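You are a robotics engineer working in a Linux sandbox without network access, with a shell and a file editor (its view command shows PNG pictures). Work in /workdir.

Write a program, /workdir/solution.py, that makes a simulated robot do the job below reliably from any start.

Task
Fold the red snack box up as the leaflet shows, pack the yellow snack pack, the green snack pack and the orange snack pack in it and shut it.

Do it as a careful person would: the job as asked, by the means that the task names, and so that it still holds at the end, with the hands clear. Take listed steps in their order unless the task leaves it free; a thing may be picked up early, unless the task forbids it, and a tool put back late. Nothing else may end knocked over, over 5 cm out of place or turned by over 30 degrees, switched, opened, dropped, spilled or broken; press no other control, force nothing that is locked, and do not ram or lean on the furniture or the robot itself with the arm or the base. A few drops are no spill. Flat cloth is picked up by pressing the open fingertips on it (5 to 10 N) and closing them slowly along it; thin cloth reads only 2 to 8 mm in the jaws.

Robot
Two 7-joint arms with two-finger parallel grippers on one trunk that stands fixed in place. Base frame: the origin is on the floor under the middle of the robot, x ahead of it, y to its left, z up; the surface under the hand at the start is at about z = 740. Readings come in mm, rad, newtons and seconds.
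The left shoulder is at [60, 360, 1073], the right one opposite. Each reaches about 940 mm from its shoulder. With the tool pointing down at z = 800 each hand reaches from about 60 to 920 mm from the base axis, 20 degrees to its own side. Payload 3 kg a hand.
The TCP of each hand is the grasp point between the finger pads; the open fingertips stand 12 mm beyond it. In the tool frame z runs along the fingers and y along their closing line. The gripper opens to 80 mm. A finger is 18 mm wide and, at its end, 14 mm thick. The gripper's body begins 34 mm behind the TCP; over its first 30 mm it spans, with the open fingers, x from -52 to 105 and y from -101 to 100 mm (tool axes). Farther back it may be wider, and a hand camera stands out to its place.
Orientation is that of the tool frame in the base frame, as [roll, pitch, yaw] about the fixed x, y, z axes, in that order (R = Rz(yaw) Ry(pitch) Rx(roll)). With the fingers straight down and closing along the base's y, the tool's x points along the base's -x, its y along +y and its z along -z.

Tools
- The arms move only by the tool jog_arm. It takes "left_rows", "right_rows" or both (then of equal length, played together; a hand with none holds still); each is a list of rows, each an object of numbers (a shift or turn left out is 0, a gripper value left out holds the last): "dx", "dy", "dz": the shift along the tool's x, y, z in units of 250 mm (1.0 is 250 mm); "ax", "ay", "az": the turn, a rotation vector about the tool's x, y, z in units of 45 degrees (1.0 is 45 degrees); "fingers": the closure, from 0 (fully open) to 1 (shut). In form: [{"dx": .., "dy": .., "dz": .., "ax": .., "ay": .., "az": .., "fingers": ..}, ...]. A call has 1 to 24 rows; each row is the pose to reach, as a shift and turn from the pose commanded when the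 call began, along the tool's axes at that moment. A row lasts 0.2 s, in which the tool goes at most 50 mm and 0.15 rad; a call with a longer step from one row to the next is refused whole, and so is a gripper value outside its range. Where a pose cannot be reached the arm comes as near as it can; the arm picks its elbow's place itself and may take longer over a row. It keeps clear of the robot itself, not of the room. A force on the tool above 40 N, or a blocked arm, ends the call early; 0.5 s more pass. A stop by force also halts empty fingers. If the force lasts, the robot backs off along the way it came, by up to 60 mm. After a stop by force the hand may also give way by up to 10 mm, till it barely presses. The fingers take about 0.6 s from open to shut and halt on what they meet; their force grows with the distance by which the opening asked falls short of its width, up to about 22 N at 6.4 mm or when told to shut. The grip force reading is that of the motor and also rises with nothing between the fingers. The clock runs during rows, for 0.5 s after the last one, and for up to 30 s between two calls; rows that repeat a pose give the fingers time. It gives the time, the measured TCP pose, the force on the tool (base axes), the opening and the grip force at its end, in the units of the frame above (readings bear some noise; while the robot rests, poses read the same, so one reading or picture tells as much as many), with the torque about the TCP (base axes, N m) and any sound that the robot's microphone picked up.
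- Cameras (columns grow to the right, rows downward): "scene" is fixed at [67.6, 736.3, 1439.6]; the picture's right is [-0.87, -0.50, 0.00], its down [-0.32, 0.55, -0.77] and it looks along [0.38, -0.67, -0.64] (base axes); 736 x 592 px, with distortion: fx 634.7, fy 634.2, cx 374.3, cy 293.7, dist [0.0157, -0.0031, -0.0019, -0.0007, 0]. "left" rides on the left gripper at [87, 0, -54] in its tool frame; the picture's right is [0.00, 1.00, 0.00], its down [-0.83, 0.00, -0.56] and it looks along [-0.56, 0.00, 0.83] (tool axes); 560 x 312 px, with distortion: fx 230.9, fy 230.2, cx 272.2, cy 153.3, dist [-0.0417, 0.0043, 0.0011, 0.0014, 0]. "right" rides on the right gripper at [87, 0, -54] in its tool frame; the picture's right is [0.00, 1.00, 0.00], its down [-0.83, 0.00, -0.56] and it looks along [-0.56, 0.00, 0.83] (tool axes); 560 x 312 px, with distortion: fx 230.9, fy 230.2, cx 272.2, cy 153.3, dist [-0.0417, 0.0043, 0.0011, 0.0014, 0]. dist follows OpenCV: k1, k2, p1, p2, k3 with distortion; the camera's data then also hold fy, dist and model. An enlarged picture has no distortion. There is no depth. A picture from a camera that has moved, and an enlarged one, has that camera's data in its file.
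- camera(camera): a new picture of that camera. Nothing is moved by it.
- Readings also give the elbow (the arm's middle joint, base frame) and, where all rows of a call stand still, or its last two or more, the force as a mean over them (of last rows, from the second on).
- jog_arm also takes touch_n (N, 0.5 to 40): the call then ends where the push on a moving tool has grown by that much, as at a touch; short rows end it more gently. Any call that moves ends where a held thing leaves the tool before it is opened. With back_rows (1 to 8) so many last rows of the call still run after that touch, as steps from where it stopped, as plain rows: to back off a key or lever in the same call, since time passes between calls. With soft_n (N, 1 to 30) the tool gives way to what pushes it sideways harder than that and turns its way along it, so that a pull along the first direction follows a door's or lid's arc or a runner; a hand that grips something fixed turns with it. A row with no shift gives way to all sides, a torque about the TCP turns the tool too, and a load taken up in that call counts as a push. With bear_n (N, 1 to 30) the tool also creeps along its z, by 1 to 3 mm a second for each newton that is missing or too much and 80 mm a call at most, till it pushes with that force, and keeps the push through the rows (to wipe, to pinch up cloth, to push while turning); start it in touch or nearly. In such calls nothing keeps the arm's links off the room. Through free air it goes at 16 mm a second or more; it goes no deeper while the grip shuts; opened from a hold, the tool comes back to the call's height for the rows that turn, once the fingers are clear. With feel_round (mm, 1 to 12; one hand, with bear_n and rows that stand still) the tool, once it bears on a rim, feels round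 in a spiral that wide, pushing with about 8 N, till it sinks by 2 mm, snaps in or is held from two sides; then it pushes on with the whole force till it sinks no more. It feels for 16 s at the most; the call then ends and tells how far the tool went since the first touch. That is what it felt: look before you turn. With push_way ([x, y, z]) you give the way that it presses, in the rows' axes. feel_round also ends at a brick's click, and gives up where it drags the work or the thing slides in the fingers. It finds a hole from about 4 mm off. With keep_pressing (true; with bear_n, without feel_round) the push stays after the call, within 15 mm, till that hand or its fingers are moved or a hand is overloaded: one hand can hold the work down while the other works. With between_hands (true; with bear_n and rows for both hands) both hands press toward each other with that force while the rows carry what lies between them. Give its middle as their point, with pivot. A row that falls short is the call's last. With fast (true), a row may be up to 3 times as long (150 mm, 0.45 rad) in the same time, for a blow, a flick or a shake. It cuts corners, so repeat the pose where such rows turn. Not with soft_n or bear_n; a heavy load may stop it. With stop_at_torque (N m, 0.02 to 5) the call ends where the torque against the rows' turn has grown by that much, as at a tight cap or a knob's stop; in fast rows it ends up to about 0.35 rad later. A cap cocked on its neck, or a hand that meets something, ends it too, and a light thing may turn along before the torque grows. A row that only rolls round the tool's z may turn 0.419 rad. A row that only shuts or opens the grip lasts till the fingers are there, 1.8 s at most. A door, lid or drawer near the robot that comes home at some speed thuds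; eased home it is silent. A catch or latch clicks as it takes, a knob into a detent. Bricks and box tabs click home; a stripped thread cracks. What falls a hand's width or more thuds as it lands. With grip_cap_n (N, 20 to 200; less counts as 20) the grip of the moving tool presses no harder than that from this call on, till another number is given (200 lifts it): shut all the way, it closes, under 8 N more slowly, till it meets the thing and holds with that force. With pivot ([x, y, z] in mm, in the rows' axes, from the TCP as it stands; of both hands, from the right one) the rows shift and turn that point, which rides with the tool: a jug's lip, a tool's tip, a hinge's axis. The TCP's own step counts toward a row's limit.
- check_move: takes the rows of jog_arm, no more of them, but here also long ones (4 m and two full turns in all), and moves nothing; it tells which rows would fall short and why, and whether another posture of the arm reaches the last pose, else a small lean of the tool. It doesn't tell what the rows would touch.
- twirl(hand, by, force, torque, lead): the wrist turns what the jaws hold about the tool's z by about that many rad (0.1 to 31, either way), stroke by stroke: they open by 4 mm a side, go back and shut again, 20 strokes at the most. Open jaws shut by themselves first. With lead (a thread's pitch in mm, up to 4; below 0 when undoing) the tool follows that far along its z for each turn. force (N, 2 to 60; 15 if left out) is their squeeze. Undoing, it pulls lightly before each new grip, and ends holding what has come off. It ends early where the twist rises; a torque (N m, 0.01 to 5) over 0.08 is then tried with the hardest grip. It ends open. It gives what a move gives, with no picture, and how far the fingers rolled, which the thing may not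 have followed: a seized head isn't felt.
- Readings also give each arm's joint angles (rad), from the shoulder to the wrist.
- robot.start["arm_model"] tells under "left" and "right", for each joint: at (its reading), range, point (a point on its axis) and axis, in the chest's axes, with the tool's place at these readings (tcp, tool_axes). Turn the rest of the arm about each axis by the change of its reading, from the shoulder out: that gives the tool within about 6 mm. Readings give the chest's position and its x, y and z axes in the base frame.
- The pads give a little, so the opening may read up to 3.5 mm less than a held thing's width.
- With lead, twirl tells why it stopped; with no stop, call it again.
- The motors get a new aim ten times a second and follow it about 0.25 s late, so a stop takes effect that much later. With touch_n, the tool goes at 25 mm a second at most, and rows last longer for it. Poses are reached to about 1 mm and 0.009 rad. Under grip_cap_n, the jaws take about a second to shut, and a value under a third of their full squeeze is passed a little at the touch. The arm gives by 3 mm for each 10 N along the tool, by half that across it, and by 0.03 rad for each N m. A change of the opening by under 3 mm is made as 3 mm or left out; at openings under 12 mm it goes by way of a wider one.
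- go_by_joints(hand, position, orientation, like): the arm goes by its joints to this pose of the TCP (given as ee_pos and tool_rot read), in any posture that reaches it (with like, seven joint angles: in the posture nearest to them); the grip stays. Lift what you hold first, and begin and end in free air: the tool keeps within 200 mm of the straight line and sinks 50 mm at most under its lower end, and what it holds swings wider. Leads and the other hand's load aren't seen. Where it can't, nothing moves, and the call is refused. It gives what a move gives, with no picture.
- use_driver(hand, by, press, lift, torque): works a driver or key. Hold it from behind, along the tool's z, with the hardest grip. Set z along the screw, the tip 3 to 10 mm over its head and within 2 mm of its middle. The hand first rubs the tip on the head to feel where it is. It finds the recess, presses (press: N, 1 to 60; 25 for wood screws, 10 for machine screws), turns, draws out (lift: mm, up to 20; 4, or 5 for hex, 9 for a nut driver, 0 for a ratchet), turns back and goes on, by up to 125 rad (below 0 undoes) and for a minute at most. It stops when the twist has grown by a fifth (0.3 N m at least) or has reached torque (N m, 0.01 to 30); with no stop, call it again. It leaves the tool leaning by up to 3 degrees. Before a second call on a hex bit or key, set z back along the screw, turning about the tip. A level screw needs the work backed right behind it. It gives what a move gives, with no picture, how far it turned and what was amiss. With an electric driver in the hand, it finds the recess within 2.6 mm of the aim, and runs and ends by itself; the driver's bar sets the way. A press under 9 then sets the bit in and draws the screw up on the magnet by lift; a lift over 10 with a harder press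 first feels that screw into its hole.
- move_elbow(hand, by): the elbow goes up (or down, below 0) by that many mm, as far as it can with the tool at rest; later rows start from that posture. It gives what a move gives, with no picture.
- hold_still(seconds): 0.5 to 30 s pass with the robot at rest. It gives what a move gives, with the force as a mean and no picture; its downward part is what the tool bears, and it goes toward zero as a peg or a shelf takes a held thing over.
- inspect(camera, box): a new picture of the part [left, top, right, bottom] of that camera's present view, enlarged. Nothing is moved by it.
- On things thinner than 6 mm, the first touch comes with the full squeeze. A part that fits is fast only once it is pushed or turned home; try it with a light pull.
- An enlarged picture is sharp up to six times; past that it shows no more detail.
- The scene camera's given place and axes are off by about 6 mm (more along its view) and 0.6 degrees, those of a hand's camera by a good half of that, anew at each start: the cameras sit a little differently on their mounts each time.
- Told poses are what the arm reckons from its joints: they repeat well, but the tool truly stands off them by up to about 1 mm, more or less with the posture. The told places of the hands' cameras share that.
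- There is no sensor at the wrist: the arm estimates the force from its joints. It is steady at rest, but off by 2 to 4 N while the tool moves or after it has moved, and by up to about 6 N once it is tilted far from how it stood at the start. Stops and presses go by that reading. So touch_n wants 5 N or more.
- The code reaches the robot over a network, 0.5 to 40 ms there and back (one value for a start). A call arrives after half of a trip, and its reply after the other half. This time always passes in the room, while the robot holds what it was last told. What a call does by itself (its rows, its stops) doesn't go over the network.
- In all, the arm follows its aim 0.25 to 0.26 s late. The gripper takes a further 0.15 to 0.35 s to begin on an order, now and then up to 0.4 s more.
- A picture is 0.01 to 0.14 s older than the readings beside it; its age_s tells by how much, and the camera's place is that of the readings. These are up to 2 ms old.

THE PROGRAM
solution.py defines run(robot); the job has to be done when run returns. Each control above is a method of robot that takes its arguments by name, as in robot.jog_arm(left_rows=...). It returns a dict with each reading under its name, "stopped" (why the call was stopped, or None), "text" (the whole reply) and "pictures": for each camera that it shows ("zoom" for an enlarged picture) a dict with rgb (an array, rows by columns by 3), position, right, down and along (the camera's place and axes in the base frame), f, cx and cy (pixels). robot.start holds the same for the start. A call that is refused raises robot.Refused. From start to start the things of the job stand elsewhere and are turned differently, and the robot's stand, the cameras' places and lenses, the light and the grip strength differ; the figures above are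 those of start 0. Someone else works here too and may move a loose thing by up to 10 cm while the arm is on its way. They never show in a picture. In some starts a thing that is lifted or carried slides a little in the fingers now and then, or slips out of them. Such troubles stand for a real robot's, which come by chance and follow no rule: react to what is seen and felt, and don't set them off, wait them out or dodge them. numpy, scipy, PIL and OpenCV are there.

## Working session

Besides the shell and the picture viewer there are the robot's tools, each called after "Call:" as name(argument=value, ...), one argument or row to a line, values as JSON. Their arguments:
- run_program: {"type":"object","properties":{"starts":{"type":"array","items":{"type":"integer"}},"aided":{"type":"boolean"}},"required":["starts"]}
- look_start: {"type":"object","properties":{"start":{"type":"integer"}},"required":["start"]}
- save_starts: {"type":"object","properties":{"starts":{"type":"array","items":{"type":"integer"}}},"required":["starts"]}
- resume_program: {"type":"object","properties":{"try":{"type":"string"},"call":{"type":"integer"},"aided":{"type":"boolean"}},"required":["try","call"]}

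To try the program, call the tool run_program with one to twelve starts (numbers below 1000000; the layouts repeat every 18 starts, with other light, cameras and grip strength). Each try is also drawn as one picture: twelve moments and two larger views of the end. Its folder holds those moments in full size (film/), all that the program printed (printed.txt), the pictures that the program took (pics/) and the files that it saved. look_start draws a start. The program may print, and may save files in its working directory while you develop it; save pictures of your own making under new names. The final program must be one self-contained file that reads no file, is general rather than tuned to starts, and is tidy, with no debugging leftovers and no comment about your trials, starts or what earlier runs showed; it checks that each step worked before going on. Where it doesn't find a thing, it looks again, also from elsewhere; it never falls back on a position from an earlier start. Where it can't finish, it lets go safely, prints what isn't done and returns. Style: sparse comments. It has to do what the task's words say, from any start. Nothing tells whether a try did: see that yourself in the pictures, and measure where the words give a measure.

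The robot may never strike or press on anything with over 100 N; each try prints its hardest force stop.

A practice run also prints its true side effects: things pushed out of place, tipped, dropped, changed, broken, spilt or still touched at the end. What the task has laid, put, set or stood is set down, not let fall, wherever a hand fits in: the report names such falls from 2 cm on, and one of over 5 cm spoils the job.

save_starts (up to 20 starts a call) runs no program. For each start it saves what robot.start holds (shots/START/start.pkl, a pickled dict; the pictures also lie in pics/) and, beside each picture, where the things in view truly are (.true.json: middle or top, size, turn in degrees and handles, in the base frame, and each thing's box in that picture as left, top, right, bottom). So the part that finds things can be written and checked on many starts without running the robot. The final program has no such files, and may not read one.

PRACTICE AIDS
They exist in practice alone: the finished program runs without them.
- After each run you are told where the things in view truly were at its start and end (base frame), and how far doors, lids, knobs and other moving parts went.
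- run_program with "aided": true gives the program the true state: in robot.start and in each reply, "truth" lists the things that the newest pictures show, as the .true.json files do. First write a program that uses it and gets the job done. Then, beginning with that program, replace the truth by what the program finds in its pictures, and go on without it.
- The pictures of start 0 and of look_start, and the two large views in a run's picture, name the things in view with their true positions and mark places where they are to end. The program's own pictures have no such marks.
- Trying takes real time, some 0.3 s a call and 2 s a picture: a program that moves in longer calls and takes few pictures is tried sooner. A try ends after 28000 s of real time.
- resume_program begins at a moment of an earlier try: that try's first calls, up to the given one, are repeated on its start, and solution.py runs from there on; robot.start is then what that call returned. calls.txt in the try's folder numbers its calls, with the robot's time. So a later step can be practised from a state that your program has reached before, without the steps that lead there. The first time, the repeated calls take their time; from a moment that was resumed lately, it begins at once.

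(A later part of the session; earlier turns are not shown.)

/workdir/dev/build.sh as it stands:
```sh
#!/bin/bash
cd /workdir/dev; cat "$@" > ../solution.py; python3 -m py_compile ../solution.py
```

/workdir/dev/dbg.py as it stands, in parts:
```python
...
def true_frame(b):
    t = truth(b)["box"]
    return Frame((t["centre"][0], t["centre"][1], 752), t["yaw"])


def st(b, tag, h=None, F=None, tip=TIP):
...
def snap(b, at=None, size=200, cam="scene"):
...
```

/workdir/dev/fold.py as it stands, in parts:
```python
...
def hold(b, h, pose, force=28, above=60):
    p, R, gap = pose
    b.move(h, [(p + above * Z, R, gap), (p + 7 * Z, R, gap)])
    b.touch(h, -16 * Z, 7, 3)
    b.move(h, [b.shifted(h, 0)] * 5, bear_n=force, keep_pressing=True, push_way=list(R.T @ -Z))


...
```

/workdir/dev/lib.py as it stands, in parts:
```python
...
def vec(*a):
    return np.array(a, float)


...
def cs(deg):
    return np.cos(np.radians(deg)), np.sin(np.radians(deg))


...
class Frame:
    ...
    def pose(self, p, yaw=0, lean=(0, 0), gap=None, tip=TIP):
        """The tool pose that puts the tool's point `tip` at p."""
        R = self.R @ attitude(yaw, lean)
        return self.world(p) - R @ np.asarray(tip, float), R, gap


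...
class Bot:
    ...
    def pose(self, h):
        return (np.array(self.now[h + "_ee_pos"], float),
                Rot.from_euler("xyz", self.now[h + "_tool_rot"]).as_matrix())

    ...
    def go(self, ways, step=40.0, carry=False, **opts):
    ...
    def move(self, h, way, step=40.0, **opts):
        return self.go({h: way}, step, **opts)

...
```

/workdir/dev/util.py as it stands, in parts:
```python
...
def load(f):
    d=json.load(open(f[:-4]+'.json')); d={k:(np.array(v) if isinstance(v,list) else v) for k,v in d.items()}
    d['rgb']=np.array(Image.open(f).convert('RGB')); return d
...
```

```bash
cd /workdir/dev
cat > e6.py <<'EOF'

def run(robot):
    b = Bot(robot)
    F = true_frame(b)
    b.go({"left": [F.pose((15, 130, 150), -180, gap=80)], "right": [F.pose((-40, -100, 100), 150, gap=30)]})
    hold(b, "left", F.pose((15, 128, 3), -180, gap=80), 15, above=80)
    h = "right"
    for su, top, wait in ((-1, 160, 0), (1, 160, 4)):
        sv = -1; yaw = 90; side = 88
        c, s = cs(side)
        up, inward = vec(su * c, 0, s), vec(-su * s, 0, c)
        def at(a, gap, height=24, r=54):
            p = vec(su * 86.5, sv * 88.4, 1.5) + height * up + r * (sv * cs(a)[0] * Y + cs(a)[1] * inward)
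            return F.pose(p, yaw + su * sv * a, (su * (90 - side), 0), gap)
        b.move(h, [at(73, 30, 80), at(73, 30)], 25)
        snap(b, cam="right"); st(b, "start")
        b.move(h, [at(73, 6)])
        b.move(h, [at(a, 6) for a in np.linspace(80, top, 14)]); st(b, "top", h, F)
        if wait: b.now.update(robot.hold_still(seconds=wait)); st(b, "held", h, F)
        b.move(h, [at(a, 6) for a in np.linspace(top, 100, 9)])
        b.move(h, [at(100, 40)] * 2); st(b, "free from 100")
        for a in (88, 75):
            b.move(h, [at(a, 40), at(a, 40)]); b.move(h, [at(a, 5)] * 2); st(b, "caged")
            b.move(h, [at(a, 40)] * 2); st(b, "free from %d" % a)
        b.move(h, [at(75, 40, 85)])
EOF
./build.sh lib.py dbg.py fold.py e6.py
```

```text
(no output)
```

Call:
resume_program(
  try="025_start4",
  call=74,
  aided=true,
)

```text
start 4: the program ran to its end; ended at 205 s after 33 calls; force stops 1, the hardest at 53 N; side effects: order lid is still touched; picture: runs/028_start4/film.png
truly, at the start (base frame, mm): red snack box middle [495.0, 63.0, 753.0], turned 0.0 degrees; yellow snack pack middle [547.0, -252.0, 762.0], turned 86.0 degrees; red snack box inside top [495.0, 65.0, 755.0], turned 0.0 degrees; green snack pack middle [651.0, -264.0, 762.0], turned 78.0 degrees; orange snack pack middle [365.0, -304.0, 762.0], turned 155.0 degrees; red snack box left side middle [384.0, 63.0, 753.0], turned to 0.0 degrees (shut 90.0, open 0.0); order box board middle [495.0, 70.0, 746.0], turned -90.0 degrees; red snack box left back ear middle [384.0, 179.0, 753.0], turned to 0.0 degrees (shut 90.0, open 0.0); red snack box left front ear middle [384.0, -54.0, 753.0], turned to -0.0 degrees (shut 90.0, open 0.0); red snack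 box inner wall middle [495.0, -108.0, 753.0], turned to 0.0 degrees (shut 90.0, open 0.0); red snack box back wall middle [495.0, 180.0, 753.0], turned to -0.0 degrees (shut 90.0, open 0.0); red snack box front wall middle [495.0, -53.0, 753.0], turned to -0.0 degrees (shut 90.0, open 0.0); red snack box wall top middle [495.0, -81.0, 753.0], turned to -0.0 degrees (shut 90.0, open 0.0); red snack box right side middle [606.0, 64.0, 753.0], turned to 0.0 degrees (shut 90.0, open 0.0); red snack box left lid wing middle [394.0, 294.0, 753.0], turned to 0.0 degrees (shut 90.0, open 0.0); red snack box right back ear middle [606.0, 179.0, 753.0], turned to 0.0 degrees (shut 90.0, open 0.0)
truly, at the end (base frame, mm): red snack box middle [472.0, 87.0, 754.0], turned -4.0 degrees; yellow snack pack middle [547.0, -252.0, 762.0], turned 86.0 degrees; red snack box inside top [472.0, 89.0, 755.0], turned -4.0 degrees; green snack pack middle [651.0, -264.0, 762.0], turned 78.0 degrees; orange snack pack middle [365.0, -304.0, 762.0], turned 155.0 degrees; red snack box back wall middle [479.0, 203.0, 754.0], turned to -0.0 degrees (shut 90.0, open 0.0); red snack box right back ear middle [541.0, 179.0, 781.0], turned to 74.2 degrees (shut 90.0, open 0.0); red snack box right front ear middle [527.0, -13.0, 781.0], turned to 74.1 degrees (shut 90.0, open 0.0); red snack box left back ear middle [415.0, 187.0, 781.0], turned to 73.8 degrees (shut 90.0, open 0.0); red snack box lid middle [486.0, 314.0, 753.0], turned to 0.0 degrees (shut 90.0, open 0.0); red snack box front wall middle [464.0, -29.0, 754.0], turned to 0.1 degrees (shut 90.0, open 0.0); red snack box wall top middle [463.0, -57.0, 754.0], turned to 0.5 degrees (shut 90.0, open 0.0); red snack box left front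 ear middle [404.0, -5.0, 781.0], turned to 73.7 degrees (shut 90.0, open 0.0); red snack box inner wall middle [461.0, -84.0, 754.0], turned to 0.4 degrees (shut 90.0, open 0.0); red snack box right lid wing middle [587.0, 311.0, 754.0], turned to 0.2 degrees (shut 90.0, open 0.0); order box board middle [495.0, 70.0, 746.0], turned -90.0 degrees
truly, parts that move: red snack box left side turns from 90 (shut) to 0 (open) degrees: 0 at the start, 0 to 83.3 on the way, 83.3 at the end; red snack box left back ear turns from 90 (shut) to 0 (open) degrees: 0 at the start, 0 to 74 on the way, 73.8 at the end; red snack box left front ear turns from 90 (shut) to 0 (open) degrees: -0 at the start, -0 to 154.3 on the way, 73.7 at the end; red snack box inner wall turns from 90 (shut) to 0 (open) degrees: 0 at the start, 0 to 0.4 on the way, 0.4 at the end; red snack box back wall turns from 90 (shut) to 0 (open) degrees: -0 at the start, -0.6 to 0.4 on the way, -0 at the end; red snack box front wall turns from 90 (shut) to 0 (open) degrees: -0 at the start, -1.2 to 0.9 on the way, 0.1 at the end; red snack box wall top turns from 90 (shut) to 0 (open) degrees: -0 at the start, -0 to 0.5 on the way, 0.5 at the end; red snack box right side turns from 90 (shut) to 0 (open) degrees: 0 at the start, 0 to 83.2 on the way, 83.2 at the end
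start t=160 box 463,83,753 y-2 t0 nS=81 fS=82 nFE=73 fFE=72 nBE=74 fBE=74
   elbow t=165 right swing 20 at [ 264. -258. 1307.]
top t=165 [-70.6 -39.6  26.5] F[-2.2 -2.8  1.1] box 462,83,754 y-2 t0 nS=78 fS=82 nFE=154 fFE=72 nBE=74 fBE=74
   ! t=166.1 (left tool)
free from 100 t=170 box 462,84,753 y-5 t0 nS=83 fS=82 nFE=83 fFE=71 nBE=74 fBE=74
caged t=172 box 462,84,753 y-5 t0 nS=83 fS=82 nFE=85 fFE=71 nBE=74 fBE=74
free from 88 t=174 box 462,84,753 y-5 t0 nS=83 fS=82 nFE=83 fFE=71 nBE=74 fBE=74
caged t=176 box 462,84,753 y-5 t0 nS=83 fS=82 nFE=74 fFE=71 nBE=74 fBE=74
free from 75 t=178 box 461,84,753 y-5 t0 nS=83 fS=82 nFE=74 fFE=71 nBE=74 fBE=74
   elbow t=184 right swing -1 at [ 237. -220. 1309.]
start t=184 box 461,84,753 y-5 t0 fS=82 nFE=74 fFE=71 nBE=74 fBE=74
   ! t=188.0 stopped in row 14 (right hand): the force on the tool passed its limit at 53 N (the readings are from after the stop) (hand on the other arm); the commanded pose is now the measured one
top t=188 [ 53.9 -43.7  24.2] F[-0.2 -0.1  0.7] box 466,90,754 y-5 t0 fS=83 nFE=74 fFE=137 nBE=74 fBE=74
held t=192 [ 53.7 -45.3  25.1] F[-3.  -0.4  0.2] box 467,89,754 y-5 t0 fS=83 nFE=74 fFE=136 nBE=74 fBE=74
free from 100 t=197 box 472,87,753 y-4 t0 fS=83 nFE=74 fFE=78 nBE=74 fBE=74
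caged t=199 box 472,87,753 y-4 t0 fS=83 nFE=74 fFE=82 nBE=74 fBE=74
free from 88 t=201 box 472,87,753 y-4 t0 fS=83 nFE=74 fFE=78 nBE=74 fBE=74
caged t=203 box 472,87,753 y-4 t0 fS=83 nFE=74 fFE=74 nBE=74 fBE=74
free from 75 t=204 box 472,87,753 y-4 t0 fS=83 nFE=74 fFE=74 nBE=74 fBE=74
```

```bash
cd /workdir
python3 - <<'EOF'
import json,glob,numpy as np
for s in range(18):
    T={}
    for f in glob.glob(f'shots/{s}/pics/*.true.json'):
        for t in json.load(open(f))['things']: T[t['name']]=t
    b=T['red snack box']; B=T.get('order box board'); L=T.get('order box leaflet')
    out=f"{s:2d} box {b['centre'][0]:.0f},{b['centre'][1]:.0f} y{b['yaw']:.0f} board {B['centre'][0]:.0f},{B['centre'][1]:.0f} y{B['yaw']+90:.0f}"
    if L: out+=f" leaf {L['centre'][0]-B['centre'][0]:.0f},{L['centre'][1]-B['centre'][1]:.0f} y{L.get('yaw',0):.0f}"
    for c in ('yellow','green','orange'):
        p=T.get(c+' snack pack')
        if p:
            a=np.radians(p['yaw']); top=p['centre'][1]+60*abs(np.sin(a))+21*abs(np.cos(a))
            out+=f" | {p['centre'][0]:.0f},{p['centre'][1]:.0f} y{p['yaw']:.0f} gap{b['centre'][1]-196.5-top:.0f}"
    print(out)
EOF
```

```text
 0 box 435,100 y-5 board 445,70 y0 leaf 313,-25 y-79 | 572,-180 y-95 gap22 | 419,-254 y-88 gap97 | 360,-230 y-89 gap73
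 1 box 436,122 y0 board 436,128 y0 | 596,-211 y39 gap82 | 434,-172 y-92 gap37 | 322,-156 y-100 gap19Traceback (most recent call last):
  File "<stdin>", line 7, in <module>
TypeError: 'NoneType' object is not subscriptable
```

```bash
cd /workdir; ls; ls dev; cat dev/lib.py
```

```text
__pycache__
dev
pics
runs
shots
solution.py
start0
build.sh
dbg.py
e1.py
e2.py
e3.py
e4.py
e5.py
e6.py
fold.py
fold_t.py
lib.py
mont.py
util.py
import numpy as np
import cv2
from scipy.spatial.transform import Rotation as Rot

np.set_printoptions(precision=1, suppress=True, linewidth=200)
X, Y, Z = np.eye(3)
DOWN = np.diag([-1.0, 1.0, -1.0])
HANDS = ("left", "right")
MID_YAW = {"left": -80.0, "right": 80.0}
TIP = np.array([0.0, 0.0, 12.0])


def vec(*a):
    return np.array(a, float)


def turn(axis, deg):
    axis = np.asarray(axis, float)
    return Rot.from_rotvec(axis / np.linalg.norm(axis) * np.radians(deg)).as_matrix()


def cs(deg):
    return np.cos(np.radians(deg)), np.sin(np.radians(deg))


def wrap(deg, mid=0.0, period=360.0):
    return (deg - mid + period / 2) % period - period / 2 + mid


def attitude(yaw, lean=(0, 0)):
    """Fingers down, turned by yaw, the wrist leaning by `lean` degrees towards x and y."""
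    return Rot.from_rotvec(np.radians([-lean[1], lean[0], 0])).as_matrix() @ turn(Z, yaw) @ DOWN


def yaw_lean(R, hand):
    up = -R[:, 2]
    s = np.hypot(up[0], up[1])
    lean = up[:2] / max(s, 1e-9) * np.degrees(np.arctan2(s, up[2]))
    M = Rot.from_rotvec(np.radians([lean[1], -lean[0], 0])).as_matrix() @ R @ DOWN
    return vec(wrap(np.degrees(np.arctan2(M[1, 0], M[0, 0])), MID_YAW[hand]), *lean)


def apart(a, b):
    return np.linalg.norm(a[0] - b[0]) + 100 * np.linalg.norm(a[1] - b[1])


class Frame:
    """A level frame in the room."""

    def __init__(self, origin, yaw):
        self.o, self.yaw, self.R = np.array(origin, float), float(yaw), turn(Z, yaw)

    def world(self, p):
        return self.o + np.asarray(p, float) @ self.R.T

    def local(self, p):
        return (np.asarray(p, float) - self.o) @ self.R

    def sub(self, origin, yaw):
        return Frame(self.world(origin), self.yaw + yaw)

    def pose(self, p, yaw=0, lean=(0, 0), gap=None, tip=TIP):
        """The tool pose that puts the tool's point `tip` at p."""
        R = self.R @ attitude(yaw, lean)
        return self.world(p) - R @ np.asarray(tip, float), R, gap


ROOM = Frame((0, 0, 0), 0)


class Bot:
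    def __init__(self, robot):
        self.robot = robot
        self.now = dict(robot.start)
        self.cmd = {h: self.pose(h) for h in HANDS}

    def pose(self, h):
        return (np.array(self.now[h + "_ee_pos"], float),
                Rot.from_euler("xyz", self.now[h + "_tool_rot"]).as_matrix())

    def point(self, h, tip=TIP):
        p, R = self.pose(h)
        return p + R @ np.asarray(tip, float)

    def force(self, h):
        return np.array(self.now[h + "_ft_force"], float)

    def sync(self, h):
        self.cmd[h] = self.pose(h)

    def rows(self, h, poses):
        p0, R0 = self.cmd[h]
        out = []
        for p, R, gap in poses:
            shift = R0.T @ (p - p0) / 250
            spin = Rot.from_matrix(R0.T @ R).as_rotvec() / (np.pi / 4)
            row = dict(zip(("dx", "dy", "dz", "ax", "ay", "az"), map(float, (*shift, *spin))))
            if gap is not None:
                row["fingers"] = float(np.clip(1 - gap / 80, 0, 1))
            out.append(row)
        return out

    def path(self, h, way, step):
        p0, R0 = self.cmd[h]
        a0 = yaw_lean(R0, h)
        out = []
        for p, R, gap in way:
            a = yaw_lean(R, h)
            n = int(max(1, np.ceil(np.linalg.norm(p - p0) / step), np.ceil(np.linalg.norm(a - a0) / 7.5)))
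            for k in np.arange(1, n + 1) / n:
                ak = a0 + (a - a0) * k
                out.append((p0 + (p - p0) * k, attitude(ak[0], ak[1:]), gap))
            p0, a0 = p, a
        return out

    def go(self, ways, step=40.0, carry=False, **opts):
        paths = {h: self.path(h, w, step) for h, w in ways.items()}
        n = max(len(v) for v in paths.values())
        paths = {h: v + [v[-1]] * (n - len(v)) for h, v in paths.items()}
        i = 0
        while i < n:
            part = {h: v[i:i + 24] for h, v in paths.items()}
            self.now.update(self.robot.jog_arm(**{h + "_rows": self.rows(h, v) for h, v in part.items()}, **opts))
            self.trace(part, opts)
            for h, v in part.items():
                self.cmd[h] = v[-1][:2]
            trouble = self.now["stopped"] or ("out of reach" if "out of reach" in self.now["text"] else None)
            if trouble:
                for h in paths:
                    self.sync(h)
                if carry or "held thing left" not in trouble:
                    return trouble
                ahead = {h: v[i:] for h, v in paths.items()}
                i += max(1, min(min(range(len(v)), key=lambda k: apart(v[k], self.cmd[h])) for h, v in ahead.items()))
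            else:
                i += 24
        return None

    def move(self, h, way, step=40.0, **opts):
        return self.go({h: way}, step, **opts)

    def shifted(self, h, by, gap=None):
        return self.cmd[h][0] + np.asarray(by, float), self.cmd[h][1], gap

    def shift(self, h, by, step=40.0, gap=None, **opts):
        return self.move(h, [self.shifted(h, by, gap)], step, **opts)

    def touch(self, h, by, force=6, step=2.0):
        return self.shift(h, by, step, touch_n=force)

    def trace(self, part, opts):
        pass
```

```bash
cd /workdir; cat dev/dbg.py; cat dev/fold.py; cat dev/e4.py; cat dev/e5.py; cat dev/build.sh; cat dev/mont.py; cat dev/util.py
```

```text
SHORT = {"left side": "nS", "right side": "fS", "left front ear": "nFE", "right front ear": "fFE", "left back ear": "nBE", "right back ear": "fBE",
         "front wall": "FW", "wall top": "WT", "inner wall": "IW", "back wall": "BW", "lid": "LID", "left lid wing": "nW", "right lid wing": "fW", "lid flap": "FL"}


def _trace(self, part, opts):
    self.ncall = getattr(self, "ncall", 0) + 1
    t = self.now["text"]
    head = t[:t.find("t: ")].strip() if not t.startswith("t: ") else ""
    tail = [l for l in t.split("\n") if not l.startswith(("t:", "left_", "right_", "chest", "left joints", "right joints"))]
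    msg = " ".join(l for l in tail if not l.startswith("stops so far"))
    if "bear_n" in opts and not self.now["stopped"]: msg = ""
    if "held thing left" in msg and len(msg) < 125: msg = "(left tool)"
    E = self.__dict__.setdefault("E", {})
    for h in HANDS:
        e = np.array(self.now[h + "_elbow"]); p = self.pose(h)[0]
        sh = vec(60, 360 if h == "left" else -360, 1073); w = p - 210 * self.pose(h)[1][:, 2]
        ax = (w - sh) / np.linalg.norm(w - sh); r = e - sh - ax * ((e - sh) @ ax); up = Z - ax * ax[2]
        sw = np.degrees(np.arctan2(np.cross(up, r) @ ax, up @ r)) * (-1 if h == "left" else 1)
        if abs(sw - E.get(h, 0)) > 20:
            print("   elbow t=%.0f %s swing %.0f at %s" % (self.now["t"], h, sw, e.round())); E[h] = sw
    if msg and not ("touch_n" in opts and "as much as was asked" in msg and len(msg) < 175):
        print("   ! t=%.1f" % self.now["t"], msg[:260])
    for h, v in part.items():
        e = self.pose(h)[0] - v[-1][0]
        if not self.now["stopped"] and np.linalg.norm(e) > 11:
            print("   ! t=%.1f" % self.now["t"], h, "off by", e, "F", self.force(h))
Bot.trace = _trace


def truth(b):
    T = b.__dict__.setdefault("T", {})
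    b.fresh = set()
    for t in b.now.get("truth") or []:
        n = t["name"].replace("red snack box ", "").replace("order box ", "").replace("red snack ", "").replace(" snack pack", "")
        T[n] = t; b.fresh.add(n)
    return T


def true_frame(b):
    t = truth(b)["box"]
    return Frame((t["centre"][0], t["centre"][1], 752), t["yaw"])


def st(b, tag, h=None, F=None, tip=TIP):
    T = truth(b)
    s = "%s t=%.0f" % (tag, b.now["t"])
    if h:
        s += " %s F%s" % ((F or ROOM).local(b.point(h, tip)), b.force(h))
    if "box" in T:
        s += " box %d,%d,%d y%d t%d" % (*T["box"]["centre"], T["box"]["yaw"], T["box"]["tilt"])
    s += " " + " ".join("%s=%.0f" % (SHORT[n], T[n]["now"]) for n in SHORT if n in b.fresh and abs(T[n]["now"]) > 1.5)
    print(s)


def snap(b, at=None, size=200, cam="scene"):
    if at is None:
        b.now.update(b.robot.camera(camera=cam))
        return b.now["pictures"][cam]
    if not hasattr(b, "scene"):
        b.scene = b.robot.start.get("pictures", {}).get("scene") or snap(b)
    c = b.scene
    d = np.asarray(at, float) - c["position"]
    z = d @ c["along"]
    u, v = c["cx"] + c["f"] * (d @ c["right"]) / z, c["cy"] + c["f"] * (d @ c["down"]) / z
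    r = c["f"] * size / z
    box = [max(0, u - r), max(0, v - 0.8 * r), min(736, u + r), min(592, v + 0.8 * r)]
    b.now.update(b.robot.inspect(camera="scene", box=[int(x) for x in box]))
    return b.now["pictures"]["zoom"]

OUTER = (0, 14, 12)


def hold(b, h, pose, force=28, above=60):
    p, R, gap = pose
    b.move(h, [(p + above * Z, R, gap), (p + 7 * Z, R, gap)])
    b.touch(h, -16 * Z, 7, 3)
    b.move(h, [b.shifted(h, 0)] * 5, bear_n=force, keep_pressing=True, push_way=list(R.T @ -Z))


def release(b, h, by=(0, 0, 70)):
    b.move(h, [b.shifted(h, 12 * Z), b.shifted(h, by)])
    b.sync(h)


def drag(b, h, F, G):
    p, R, gap = F.pose((0, 0, 3), 0, gap=80)
    b.move(h, [(p + 60 * Z, R, gap), (p + 7 * Z, R, gap)])
    b.touch(h, -16 * Z, 7, 3)
    z = F.local(b.point(h))[2]
    b.move(h, [F.pose((0, 0, z - 3)), G.pose((0, 0, z - 3))], 10)
    b.shift(h, 60 * Z)


def fold_panel(b, h, H, width, top, other):
    """H: origin on the hinge, x towards the fixed panel."""
    tip = vec(-9, -14, 12)
    at = lambda x, z, lean=0, yaw=90: H.pose((x, 9, z), yaw, (-lean, 0), 0, tip)
    b.move(h, [at(-width - 8, 70), at(-width - 8, 6)])
    b.touch(h, -10 * Z)
    z0 = H.local(b.point(h, tip))[2]

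    def arc(a):
        c, s = cs(a)
        r = width - np.interp(a, (0, 30, 75), (5, 5.5, 8.5))
        back = np.interp(a, (45, 90, 130), (0, 1.5, 0))
        return at(-r * c - back * s, np.interp(a, (30, 75), (z0, 1.5)) + r * s - back * c,
                  np.interp(a, (15, 50), (0, 20)), np.interp(a, (55, 115), (90, 0)))
    b.move(h, [at(-width - 6, z0 + 0.3), arc(0.2)], 2.5); st(b, "in z0=%.1f hold%s" % (z0, b.force(other)), h, H, tip)
    b.move(h, [arc(a) for a in (3, 6, 10, 15, 20, 25, 30, 36, 42, 48, 55)]); st(b, "up hold%s" % b.force(other), h, H, tip)
    b.move(h, [arc(a) for a in np.arange(60, 116, 5)]); st(b, "115 hold%s" % b.force(other), h, H, tip)
    b.move(h, [arc(a) for a in np.linspace(122, top, 9)]); st(b, "top T%s" % b.now[h + "_ft_torque"], h, H, tip)
    b.now.update(b.robot.hold_still(seconds=3)); st(b, "held", h, H, tip)
    b.move(h, [arc(a) for a in np.linspace(top, 115, 5)] + [at(-14, 42, 20, 0), at(-20, 100, 20, 0)], 12); st(b, "rest")


def fold_sides(b):
    F = true_frame(b)
    b.move("left", [F.pose((50, 0, 100), -180, (20, 0), 80)])
    hold(b, "left", F.pose((50, 0, 5), -180, (20, 0), 80), 22)
    fold_panel(b, "right", true_frame(b).sub((-86.5, 0, 0), 0), 48.5, 168, "left")
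    release(b, "left")
    F = true_frame(b)
    b.go({"left": [F.pose((120, 30, 100), -180, (20, 0), 0), F.pose((140, 30, 100), -90)], "right": [F.pose((-45, 0, 100), 0, (-15, 0), 80)]})
    hold(b, "right", F.pose((-45, 0, 4.5), 0, (-15, 0), 80), 22)
    fold_panel(b, "left", true_frame(b).sub((86.5, 0, 0), 180), 48.5, 168, "right")
    release(b, "right")


def fold_ear(b, h, F, su, sv, yaw, side=87, start=-30, top=145):
    """su, sv: the corner's signs."""
    c, s = cs(side)
    up, inward = vec(su * c, 0, s), vec(-su * s, 0, c)

    def at(a, gap, height=24, r=38):
        p = vec(su * 86.5, sv * 88.4, 1.5) + height * up + r * (sv * cs(a)[0] * Y + cs(a)[1] * inward)
        return F.pose(p, yaw + su * sv * a, (su * (90 - side), 0), gap)
    b.move(h, [at(start, 40, 80), at(start, 40)], 25)
    b.move(h, [at(start, 6)])
    b.move(h, [at(a, 6) for a in np.linspace(start, 90, 17)]); st(b, "ear 90", h, F)
    b.move(h, [at(a, 6) for a in np.linspace(97, top, 8)]); st(b, "ear top", h, F)
    b.move(h, [at(a, 6) for a in np.linspace(top, 80, 10)])
    b.move(h, [at(80, 24)])
    b.move(h, [at(80, 24, 85)]); st(b, "ear rest")


def fold_ears(b):
    F = true_frame(b)
    b.go({"left": [F.pose((0, 230, 120), -90, gap=80)], "right": [F.pose((-100, -130, 100), 90, gap=34)]})
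    hold(b, "left", F.pose((0, 180, 3), -90, gap=80), 15)
    fold_ear(b, "right", true_frame(b), -1, -1, 90)
    fold_ear(b, "right", true_frame(b), 1, -1, 90)
    release(b, "left")
    F = true_frame(b)
    b.go({"right": [F.pose((0, -150, 100), 90, gap=80)], "left": [F.pose((-100, 130, 100), -90, gap=34)]})
    hold(b, "right", F.pose((0, -170, 3), 90, (0, -15), gap=80), 15)
    fold_ear(b, "left", true_frame(b), -1, 1, -90)
    fold_ear(b, "left", true_frame(b), 1, 1, -90)
    release(b, "right")

def run(robot):
    b = Bot(robot)
    F = true_frame(b)
    b.go({"left": [F.pose((15, 130, 150), -180, gap=80)], "right": [F.pose((0, -215, 100), 0, gap=0)]})
    hold(b, "left", F.pose((15, 128, 3), -180, gap=80), 22, above=80)
    snap(b, F.world((0, -100, 20)), 150)
    h = "right"; U = -12
    at = lambda v, z, lean=0, g=0: F.pose((U, v, z), 0, (0, lean), g, (0, g / 2 + 14, 12))
    b.move(h, [at(-202, 70), at(-202, 6)])
    b.touch(h, -12 * Z)
    z0 = F.local(b.point(h))[2]
    b.move(h, [at(-200, z0 + 0.3), at(-190, z0 + 0.1)], 2.5); st(b, "in", h, F)
    def arc(a, g=0):
        r = np.interp(a, (0, 20, 30, 40, 50, 60, 75), (98.7, 99.5, 99.5, 98, 94, 90, 88))
        return at(-91.3 - r * cs(a)[0], z0 + r * cs(a)[1], -min(30, a), g)
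    for angles in ((2, 4, 7, 10, 14, 18), (22, 26, 30, 35, 40, 45, 50, 55)):
        b.move(h, [arc(a) for a in angles])
        st(b, "arc %d" % angles[-1], h, F)
    gap = 38
    C = (0, gap / 2 + 14, 12)
    b.move(h, [b.shifted(h, 0, gap)] * 2)
    b.move(h, [arc(a, gap) for a in (72, 78, 84, 90)])
    snap(b, cam="right"); st(b, "90", h, F, C)
    for way in ([(-78, 85)], [(-66, 78)], [(-56, 70)], [(-49, 62)]):
        b.move(h, [at(*p, -30, gap) for p in way], 7)
        st(b, "%s" % (way[-1],), h, F, C)
    snap(b, cam="right")
    B = lambda z, lean, g, v=-92.8: F.pose((U, v, z), 0, (0, -lean), g, (0, -g / 2, 12))
    for p in ((30, 27, 38), (26, 22, 38), (20, 14, 34), (14, 8, 26), (14, 4, 18)):
        if b.move(h, [B(*p)], 4): break
        snap(b, cam="right"); st(b, "%s" % (p,), h, F)
    else:
        p, R, _ = B(14, 0, 9)
        b.move(h, [(p, R, 12)] * 2, 4); st(b, "gap %.1f" % b.now["right_opening"], h, F)
        b.move(h, [(p, R, 0)] * 3, 4)
        snap(b, cam="right"); st(b, "gap %.1f" % b.now["right_opening"], h, F)
        b.move(h, [b.shifted(h, 0, 30)] * 3); st(b, "open", h, F)
        b.shift(h, 80 * Z)
        snap(b, cam="right"); st(b, "end", h, F)
        release(b, "left")

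def run(robot):
    b = Bot(robot)
    G = true_frame(b)
    fold_sides(b)
    if min(truth(b)[n]["now"] for n in ("left side", "right side")) < 75: return
    fold_ears(b)
    b.go({"right": [G.pose((0, -300, 150), 0)], "left": [G.pose((-100, 400, 250), 0)]})
    snap(b, G.o, 200); st(b, "end")
#!/bin/bash
cd /workdir/dev; cat "$@" > ../solution.py; python3 -m py_compile ../solution.py
import sys,glob
from PIL import Image, ImageDraw
# mont.py run first last cols width [glob]
run=sorted(glob.glob('/workdir/runs/%s*'%sys.argv[1]))[-1]
a,b=int(sys.argv[2]),int(sys.argv[3]); cols=int(sys.argv[4]); w=int(sys.argv[5])
pat=sys.argv[6] if len(sys.argv)>6 else '*'
fs=[f for f in sorted(glob.glob(run+'/pics/*_%s.png'%pat)) if a<=int(f.split('/')[-1].split('_')[0])<=b]
ims=[Image.open(f) for f in fs]
ims=[i.resize((w,int(i.size[1]*w/i.size[0])),Image.LANCZOS) for i in ims]
rows=[ims[i:i+cols] for i in range(0,len(ims),cols)]
H=sum(max(i.size[1] for i in r) for r in rows)
W=Image.new('RGB',(w*min(cols,len(ims)),H)); y=0;k=0
for r in rows:
    for j,i in enumerate(r):
        W.paste(i,(j*w,y)); ImageDraw.Draw(W).text((j*w+3,y+3),fs[k].split('/')[-1],fill=(255,255,0)); k+=1
    y+=max(i.size[1] for i in r)
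W.save('/tmp/m.png'); print(run,len(fs),W.size)
import json,glob,numpy as np,cv2
from PIL import Image
def load(f):
    d=json.load(open(f[:-4]+'.json')); d={k:(np.array(v) if isinstance(v,list) else v) for k,v in d.items()}
    d['rgb']=np.array(Image.open(f).convert('RGB')); return d
def project(c,P):
    d=np.asarray(P,float)-c['position']; z=d@c['along']; x=d@c['right']/z; y=d@c['down']/z
    if c.get('dist') is not None:
        k1,k2,p1,p2,k3=c['dist']; r2=x*x+y*y; k=1+r2*(k1+r2*(k2+r2*k3))
        x,y=x*k+2*p1*x*y+p2*(r2+2*x*x), y*k+p1*(r2+2*y*y)+2*p2*x*y
    return np.stack([c['cx']+c['f']*x,c['cy']+c.get('fy',c['f'])*y],-1)
def plane(c,o,a,b,ar,br,s):
    A,B=np.meshgrid(np.arange(ar[0],ar[1],s),np.arange(br[0],br[1],s))
    P=np.asarray(o)+A[...,None]*np.asarray(a)+B[...,None]*np.asarray(b)
    uv=project(c,P).astype(np.float32)
    return cv2.remap(c['rgb'],uv[...,0],uv[...,1],cv2.INTER_CUBIC)
def grid(im,ar,br,s,step=10):
    im=im.copy(); ov=im.copy()
    for a in range(int(np.ceil(ar[0]/step))*step,int(ar[1]),step):
        x=int(round((a-ar[0])/s)); cv2.line(ov,(x,0),(x,im.shape[0]),(0,255,255) if a%(5*step)==0 else (255,255,255),1)
    for a in range(int(np.ceil(br[0]/step))*step,int(br[1]),step):
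        x=int(round((a-br[0])/s)); cv2.line(ov,(0,x),(im.shape[1],x),(0,255,255) if a%(5*step)==0 else (255,255,255),1)
    im=cv2.addWeighted(im,0.72,ov,0.28,0)
    for a in range(int(np.ceil(ar[0]/step/5))*step*5,int(ar[1]),step*5): cv2.putText(im,str(a),(int((a-ar[0])/s)+2,12),0,0.45,(0,255,255),1)
    for a in range(int(np.ceil(br[0]/step/5))*step*5,int(br[1]),step*5): cv2.putText(im,str(a),(2,int((a-br[0])/s)-2),0,0.45,(0,255,255),1)
    return im
```

```bash
cd /workdir; ls runs | tail -8; ls start0/pics; ls runs/025_start4; python3 - <<'E'
import json
d=json.load(open('shots/4/pics/000_scene.true.json'))
for t in d['things']: print(t)
E
```

```text
021_start4
022_start4
023_start4
024_start4
025_start4
026_start4
027_start4
028_start4
000_left.json
000_left.png
000_right.json
000_right.png
000_scene.json
000_scene.png
calls.txt
film
film.png
pics
printed.txt
solution.py
{'name': 'red snack box', 'centre': [495.0, 63.0, 753.0], 'size': [173.0, 183.0, 3.0], 'yaw': 0.0, 'tilt': 0, 'foot_top_z': [752.0, 755.0], 'box': [266, 276, 407, 376]}
{'name': 'yellow snack pack', 'centre': [547.0, -252.0, 762.0], 'size': [120.0, 42.0, 20.0], 'yaw': 86.0, 'tilt': 0, 'foot_top_z': [752.0, 772.0], 'box': [352, 189, 395, 232]}
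{'name': 'red snack box inside', 'top': [495.0, 65.0, 755.0], 'size': [146.0, 146.0], 'yaw': 0.0}
{'name': 'green snack pack', 'centre': [651.0, -264.0, 762.0], 'size': [120.0, 42.0, 20.0], 'yaw': 78.0, 'tilt': 0, 'foot_top_z': [752.0, 772.0], 'box': [303, 177, 353, 218]}
{'name': 'orange snack pack', 'centre': [365.0, -304.0, 762.0], 'size': [120.0, 42.0, 20.0], 'yaw': 155.0, 'tilt': 0, 'foot_top_z': [752.0, 772.0], 'box': [438, 194, 499, 234]}
{'name': 'red snack box left side', 'centre': [384.0, 63.0, 753.0], 'moves': 'turns', 'axis': [0.0, 1.0, 0.0], 'pivot': [408.0, 63.0, 753.0], 'now': 0.0, 'shut_open': [90.0, 0.0], 'box': [371, 299, 434, 383]}
{'name': 'order box board', 'centre': [495.0, 70.0, 746.0], 'size': [760.0, 340.0, 12.0], 'yaw': -90.0, 'tilt': 0, 'foot_top_z': [740.0, 752.0], 'box': [101, 193, 483, 588]}
{'name': 'red snack box left back ear', 'centre': [384.0, 179.0, 753.0], 'handles': [[394.0, 200.0, 753.0]], 'moves': 'turns', 'axis': [1.0, 0.0, 0.0], 'pivot': [383.0, 152.0, 753.0], 'now': 0.0, 'shut_open': [90.0, 0.0], 'box': [360, 375, 400, 410]}
{'name': 'red snack box left front ear', 'centre': [384.0, -54.0, 753.0], 'handles': [[394.0, -77.0, 753.0]], 'moves': 'turns', 'axis': [-1.0, 0.0, 0.0], 'pivot': [383.0, -25.0, 753.0], 'now': -0.0, 'shut_open': [90.0, 0.0], 'box': [408, 278, 439, 305]}
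{'name': 'red snack box inner wall', 'centre': [495.0, -108.0, 753.0], 'handles': [[495.0, -124.0, 753.0]], 'moves': 'turns', 'axis': [-1.0, 0.0, 0.0], 'pivot': [495.0, -84.0, 753.0], 'now': 0.0, 'shut_open': [90.0, 0.0], 'box': [328, 244, 420, 277]}
{'name': 'red snack box back wall', 'centre': [495.0, 180.0, 753.0], 'moves': 'turns', 'axis': [1.0, 0.0, 0.0], 'pivot': [495.0, 155.0, 753.0], 'now': -0.0, 'shut_open': [90.0, 0.0], 'box': [252, 347, 370, 401]}
{'name': 'red snack box front wall', 'centre': [495.0, -53.0, 753.0], 'moves': 'turns', 'axis': [-1.0, 0.0, 0.0], 'pivot': [495.0, -28.0, 753.0], 'now': -0.0, 'shut_open': [90.0, 0.0], 'box': [314, 259, 416, 298]}
{'name': 'red snack box wall top', 'centre': [495.0, -81.0, 753.0], 'moves': 'turns', 'axis': [-1.0, 0.0, 0.0], 'pivot': [495.0, -77.0, 753.0], 'now': -0.0, 'shut_open': [90.0, 0.0], 'box': [326, 258, 414, 280]}
{'name': 'red snack box right side', 'centre': [606.0, 64.0, 753.0], 'moves': 'turns', 'axis': [0.0, -1.0, 0.0], 'pivot': [581.0, 64.0, 753.0], 'now': 0.0, 'shut_open': [90.0, 0.0], 'box': [240, 271, 313, 346]}
{'name': 'red snack box left lid wing', 'centre': [394.0, 294.0, 753.0], 'handles': [[380.0, 305.0, 753.0]], 'moves': 'turns', 'axis': [0.0, 1.0, 0.0], 'pivot': [413.0, 291.0, 753.0], 'now': 0.0, 'shut_open': [90.0, 0.0], 'box': [309, 402, 371, 500]}
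{'name': 'red snack box right back ear', 'centre': [606.0, 179.0, 753.0], 'handles': [[602.0, 200.0, 753.0]], 'moves': 'turns', 'axis': [1.0, 0.0, 0.0], 'pivot': [607.0, 152.0, 753.0], 'now': 0.0, 'shut_open': [90.0, 0.0], 'box': [229, 338, 266, 371]}
```

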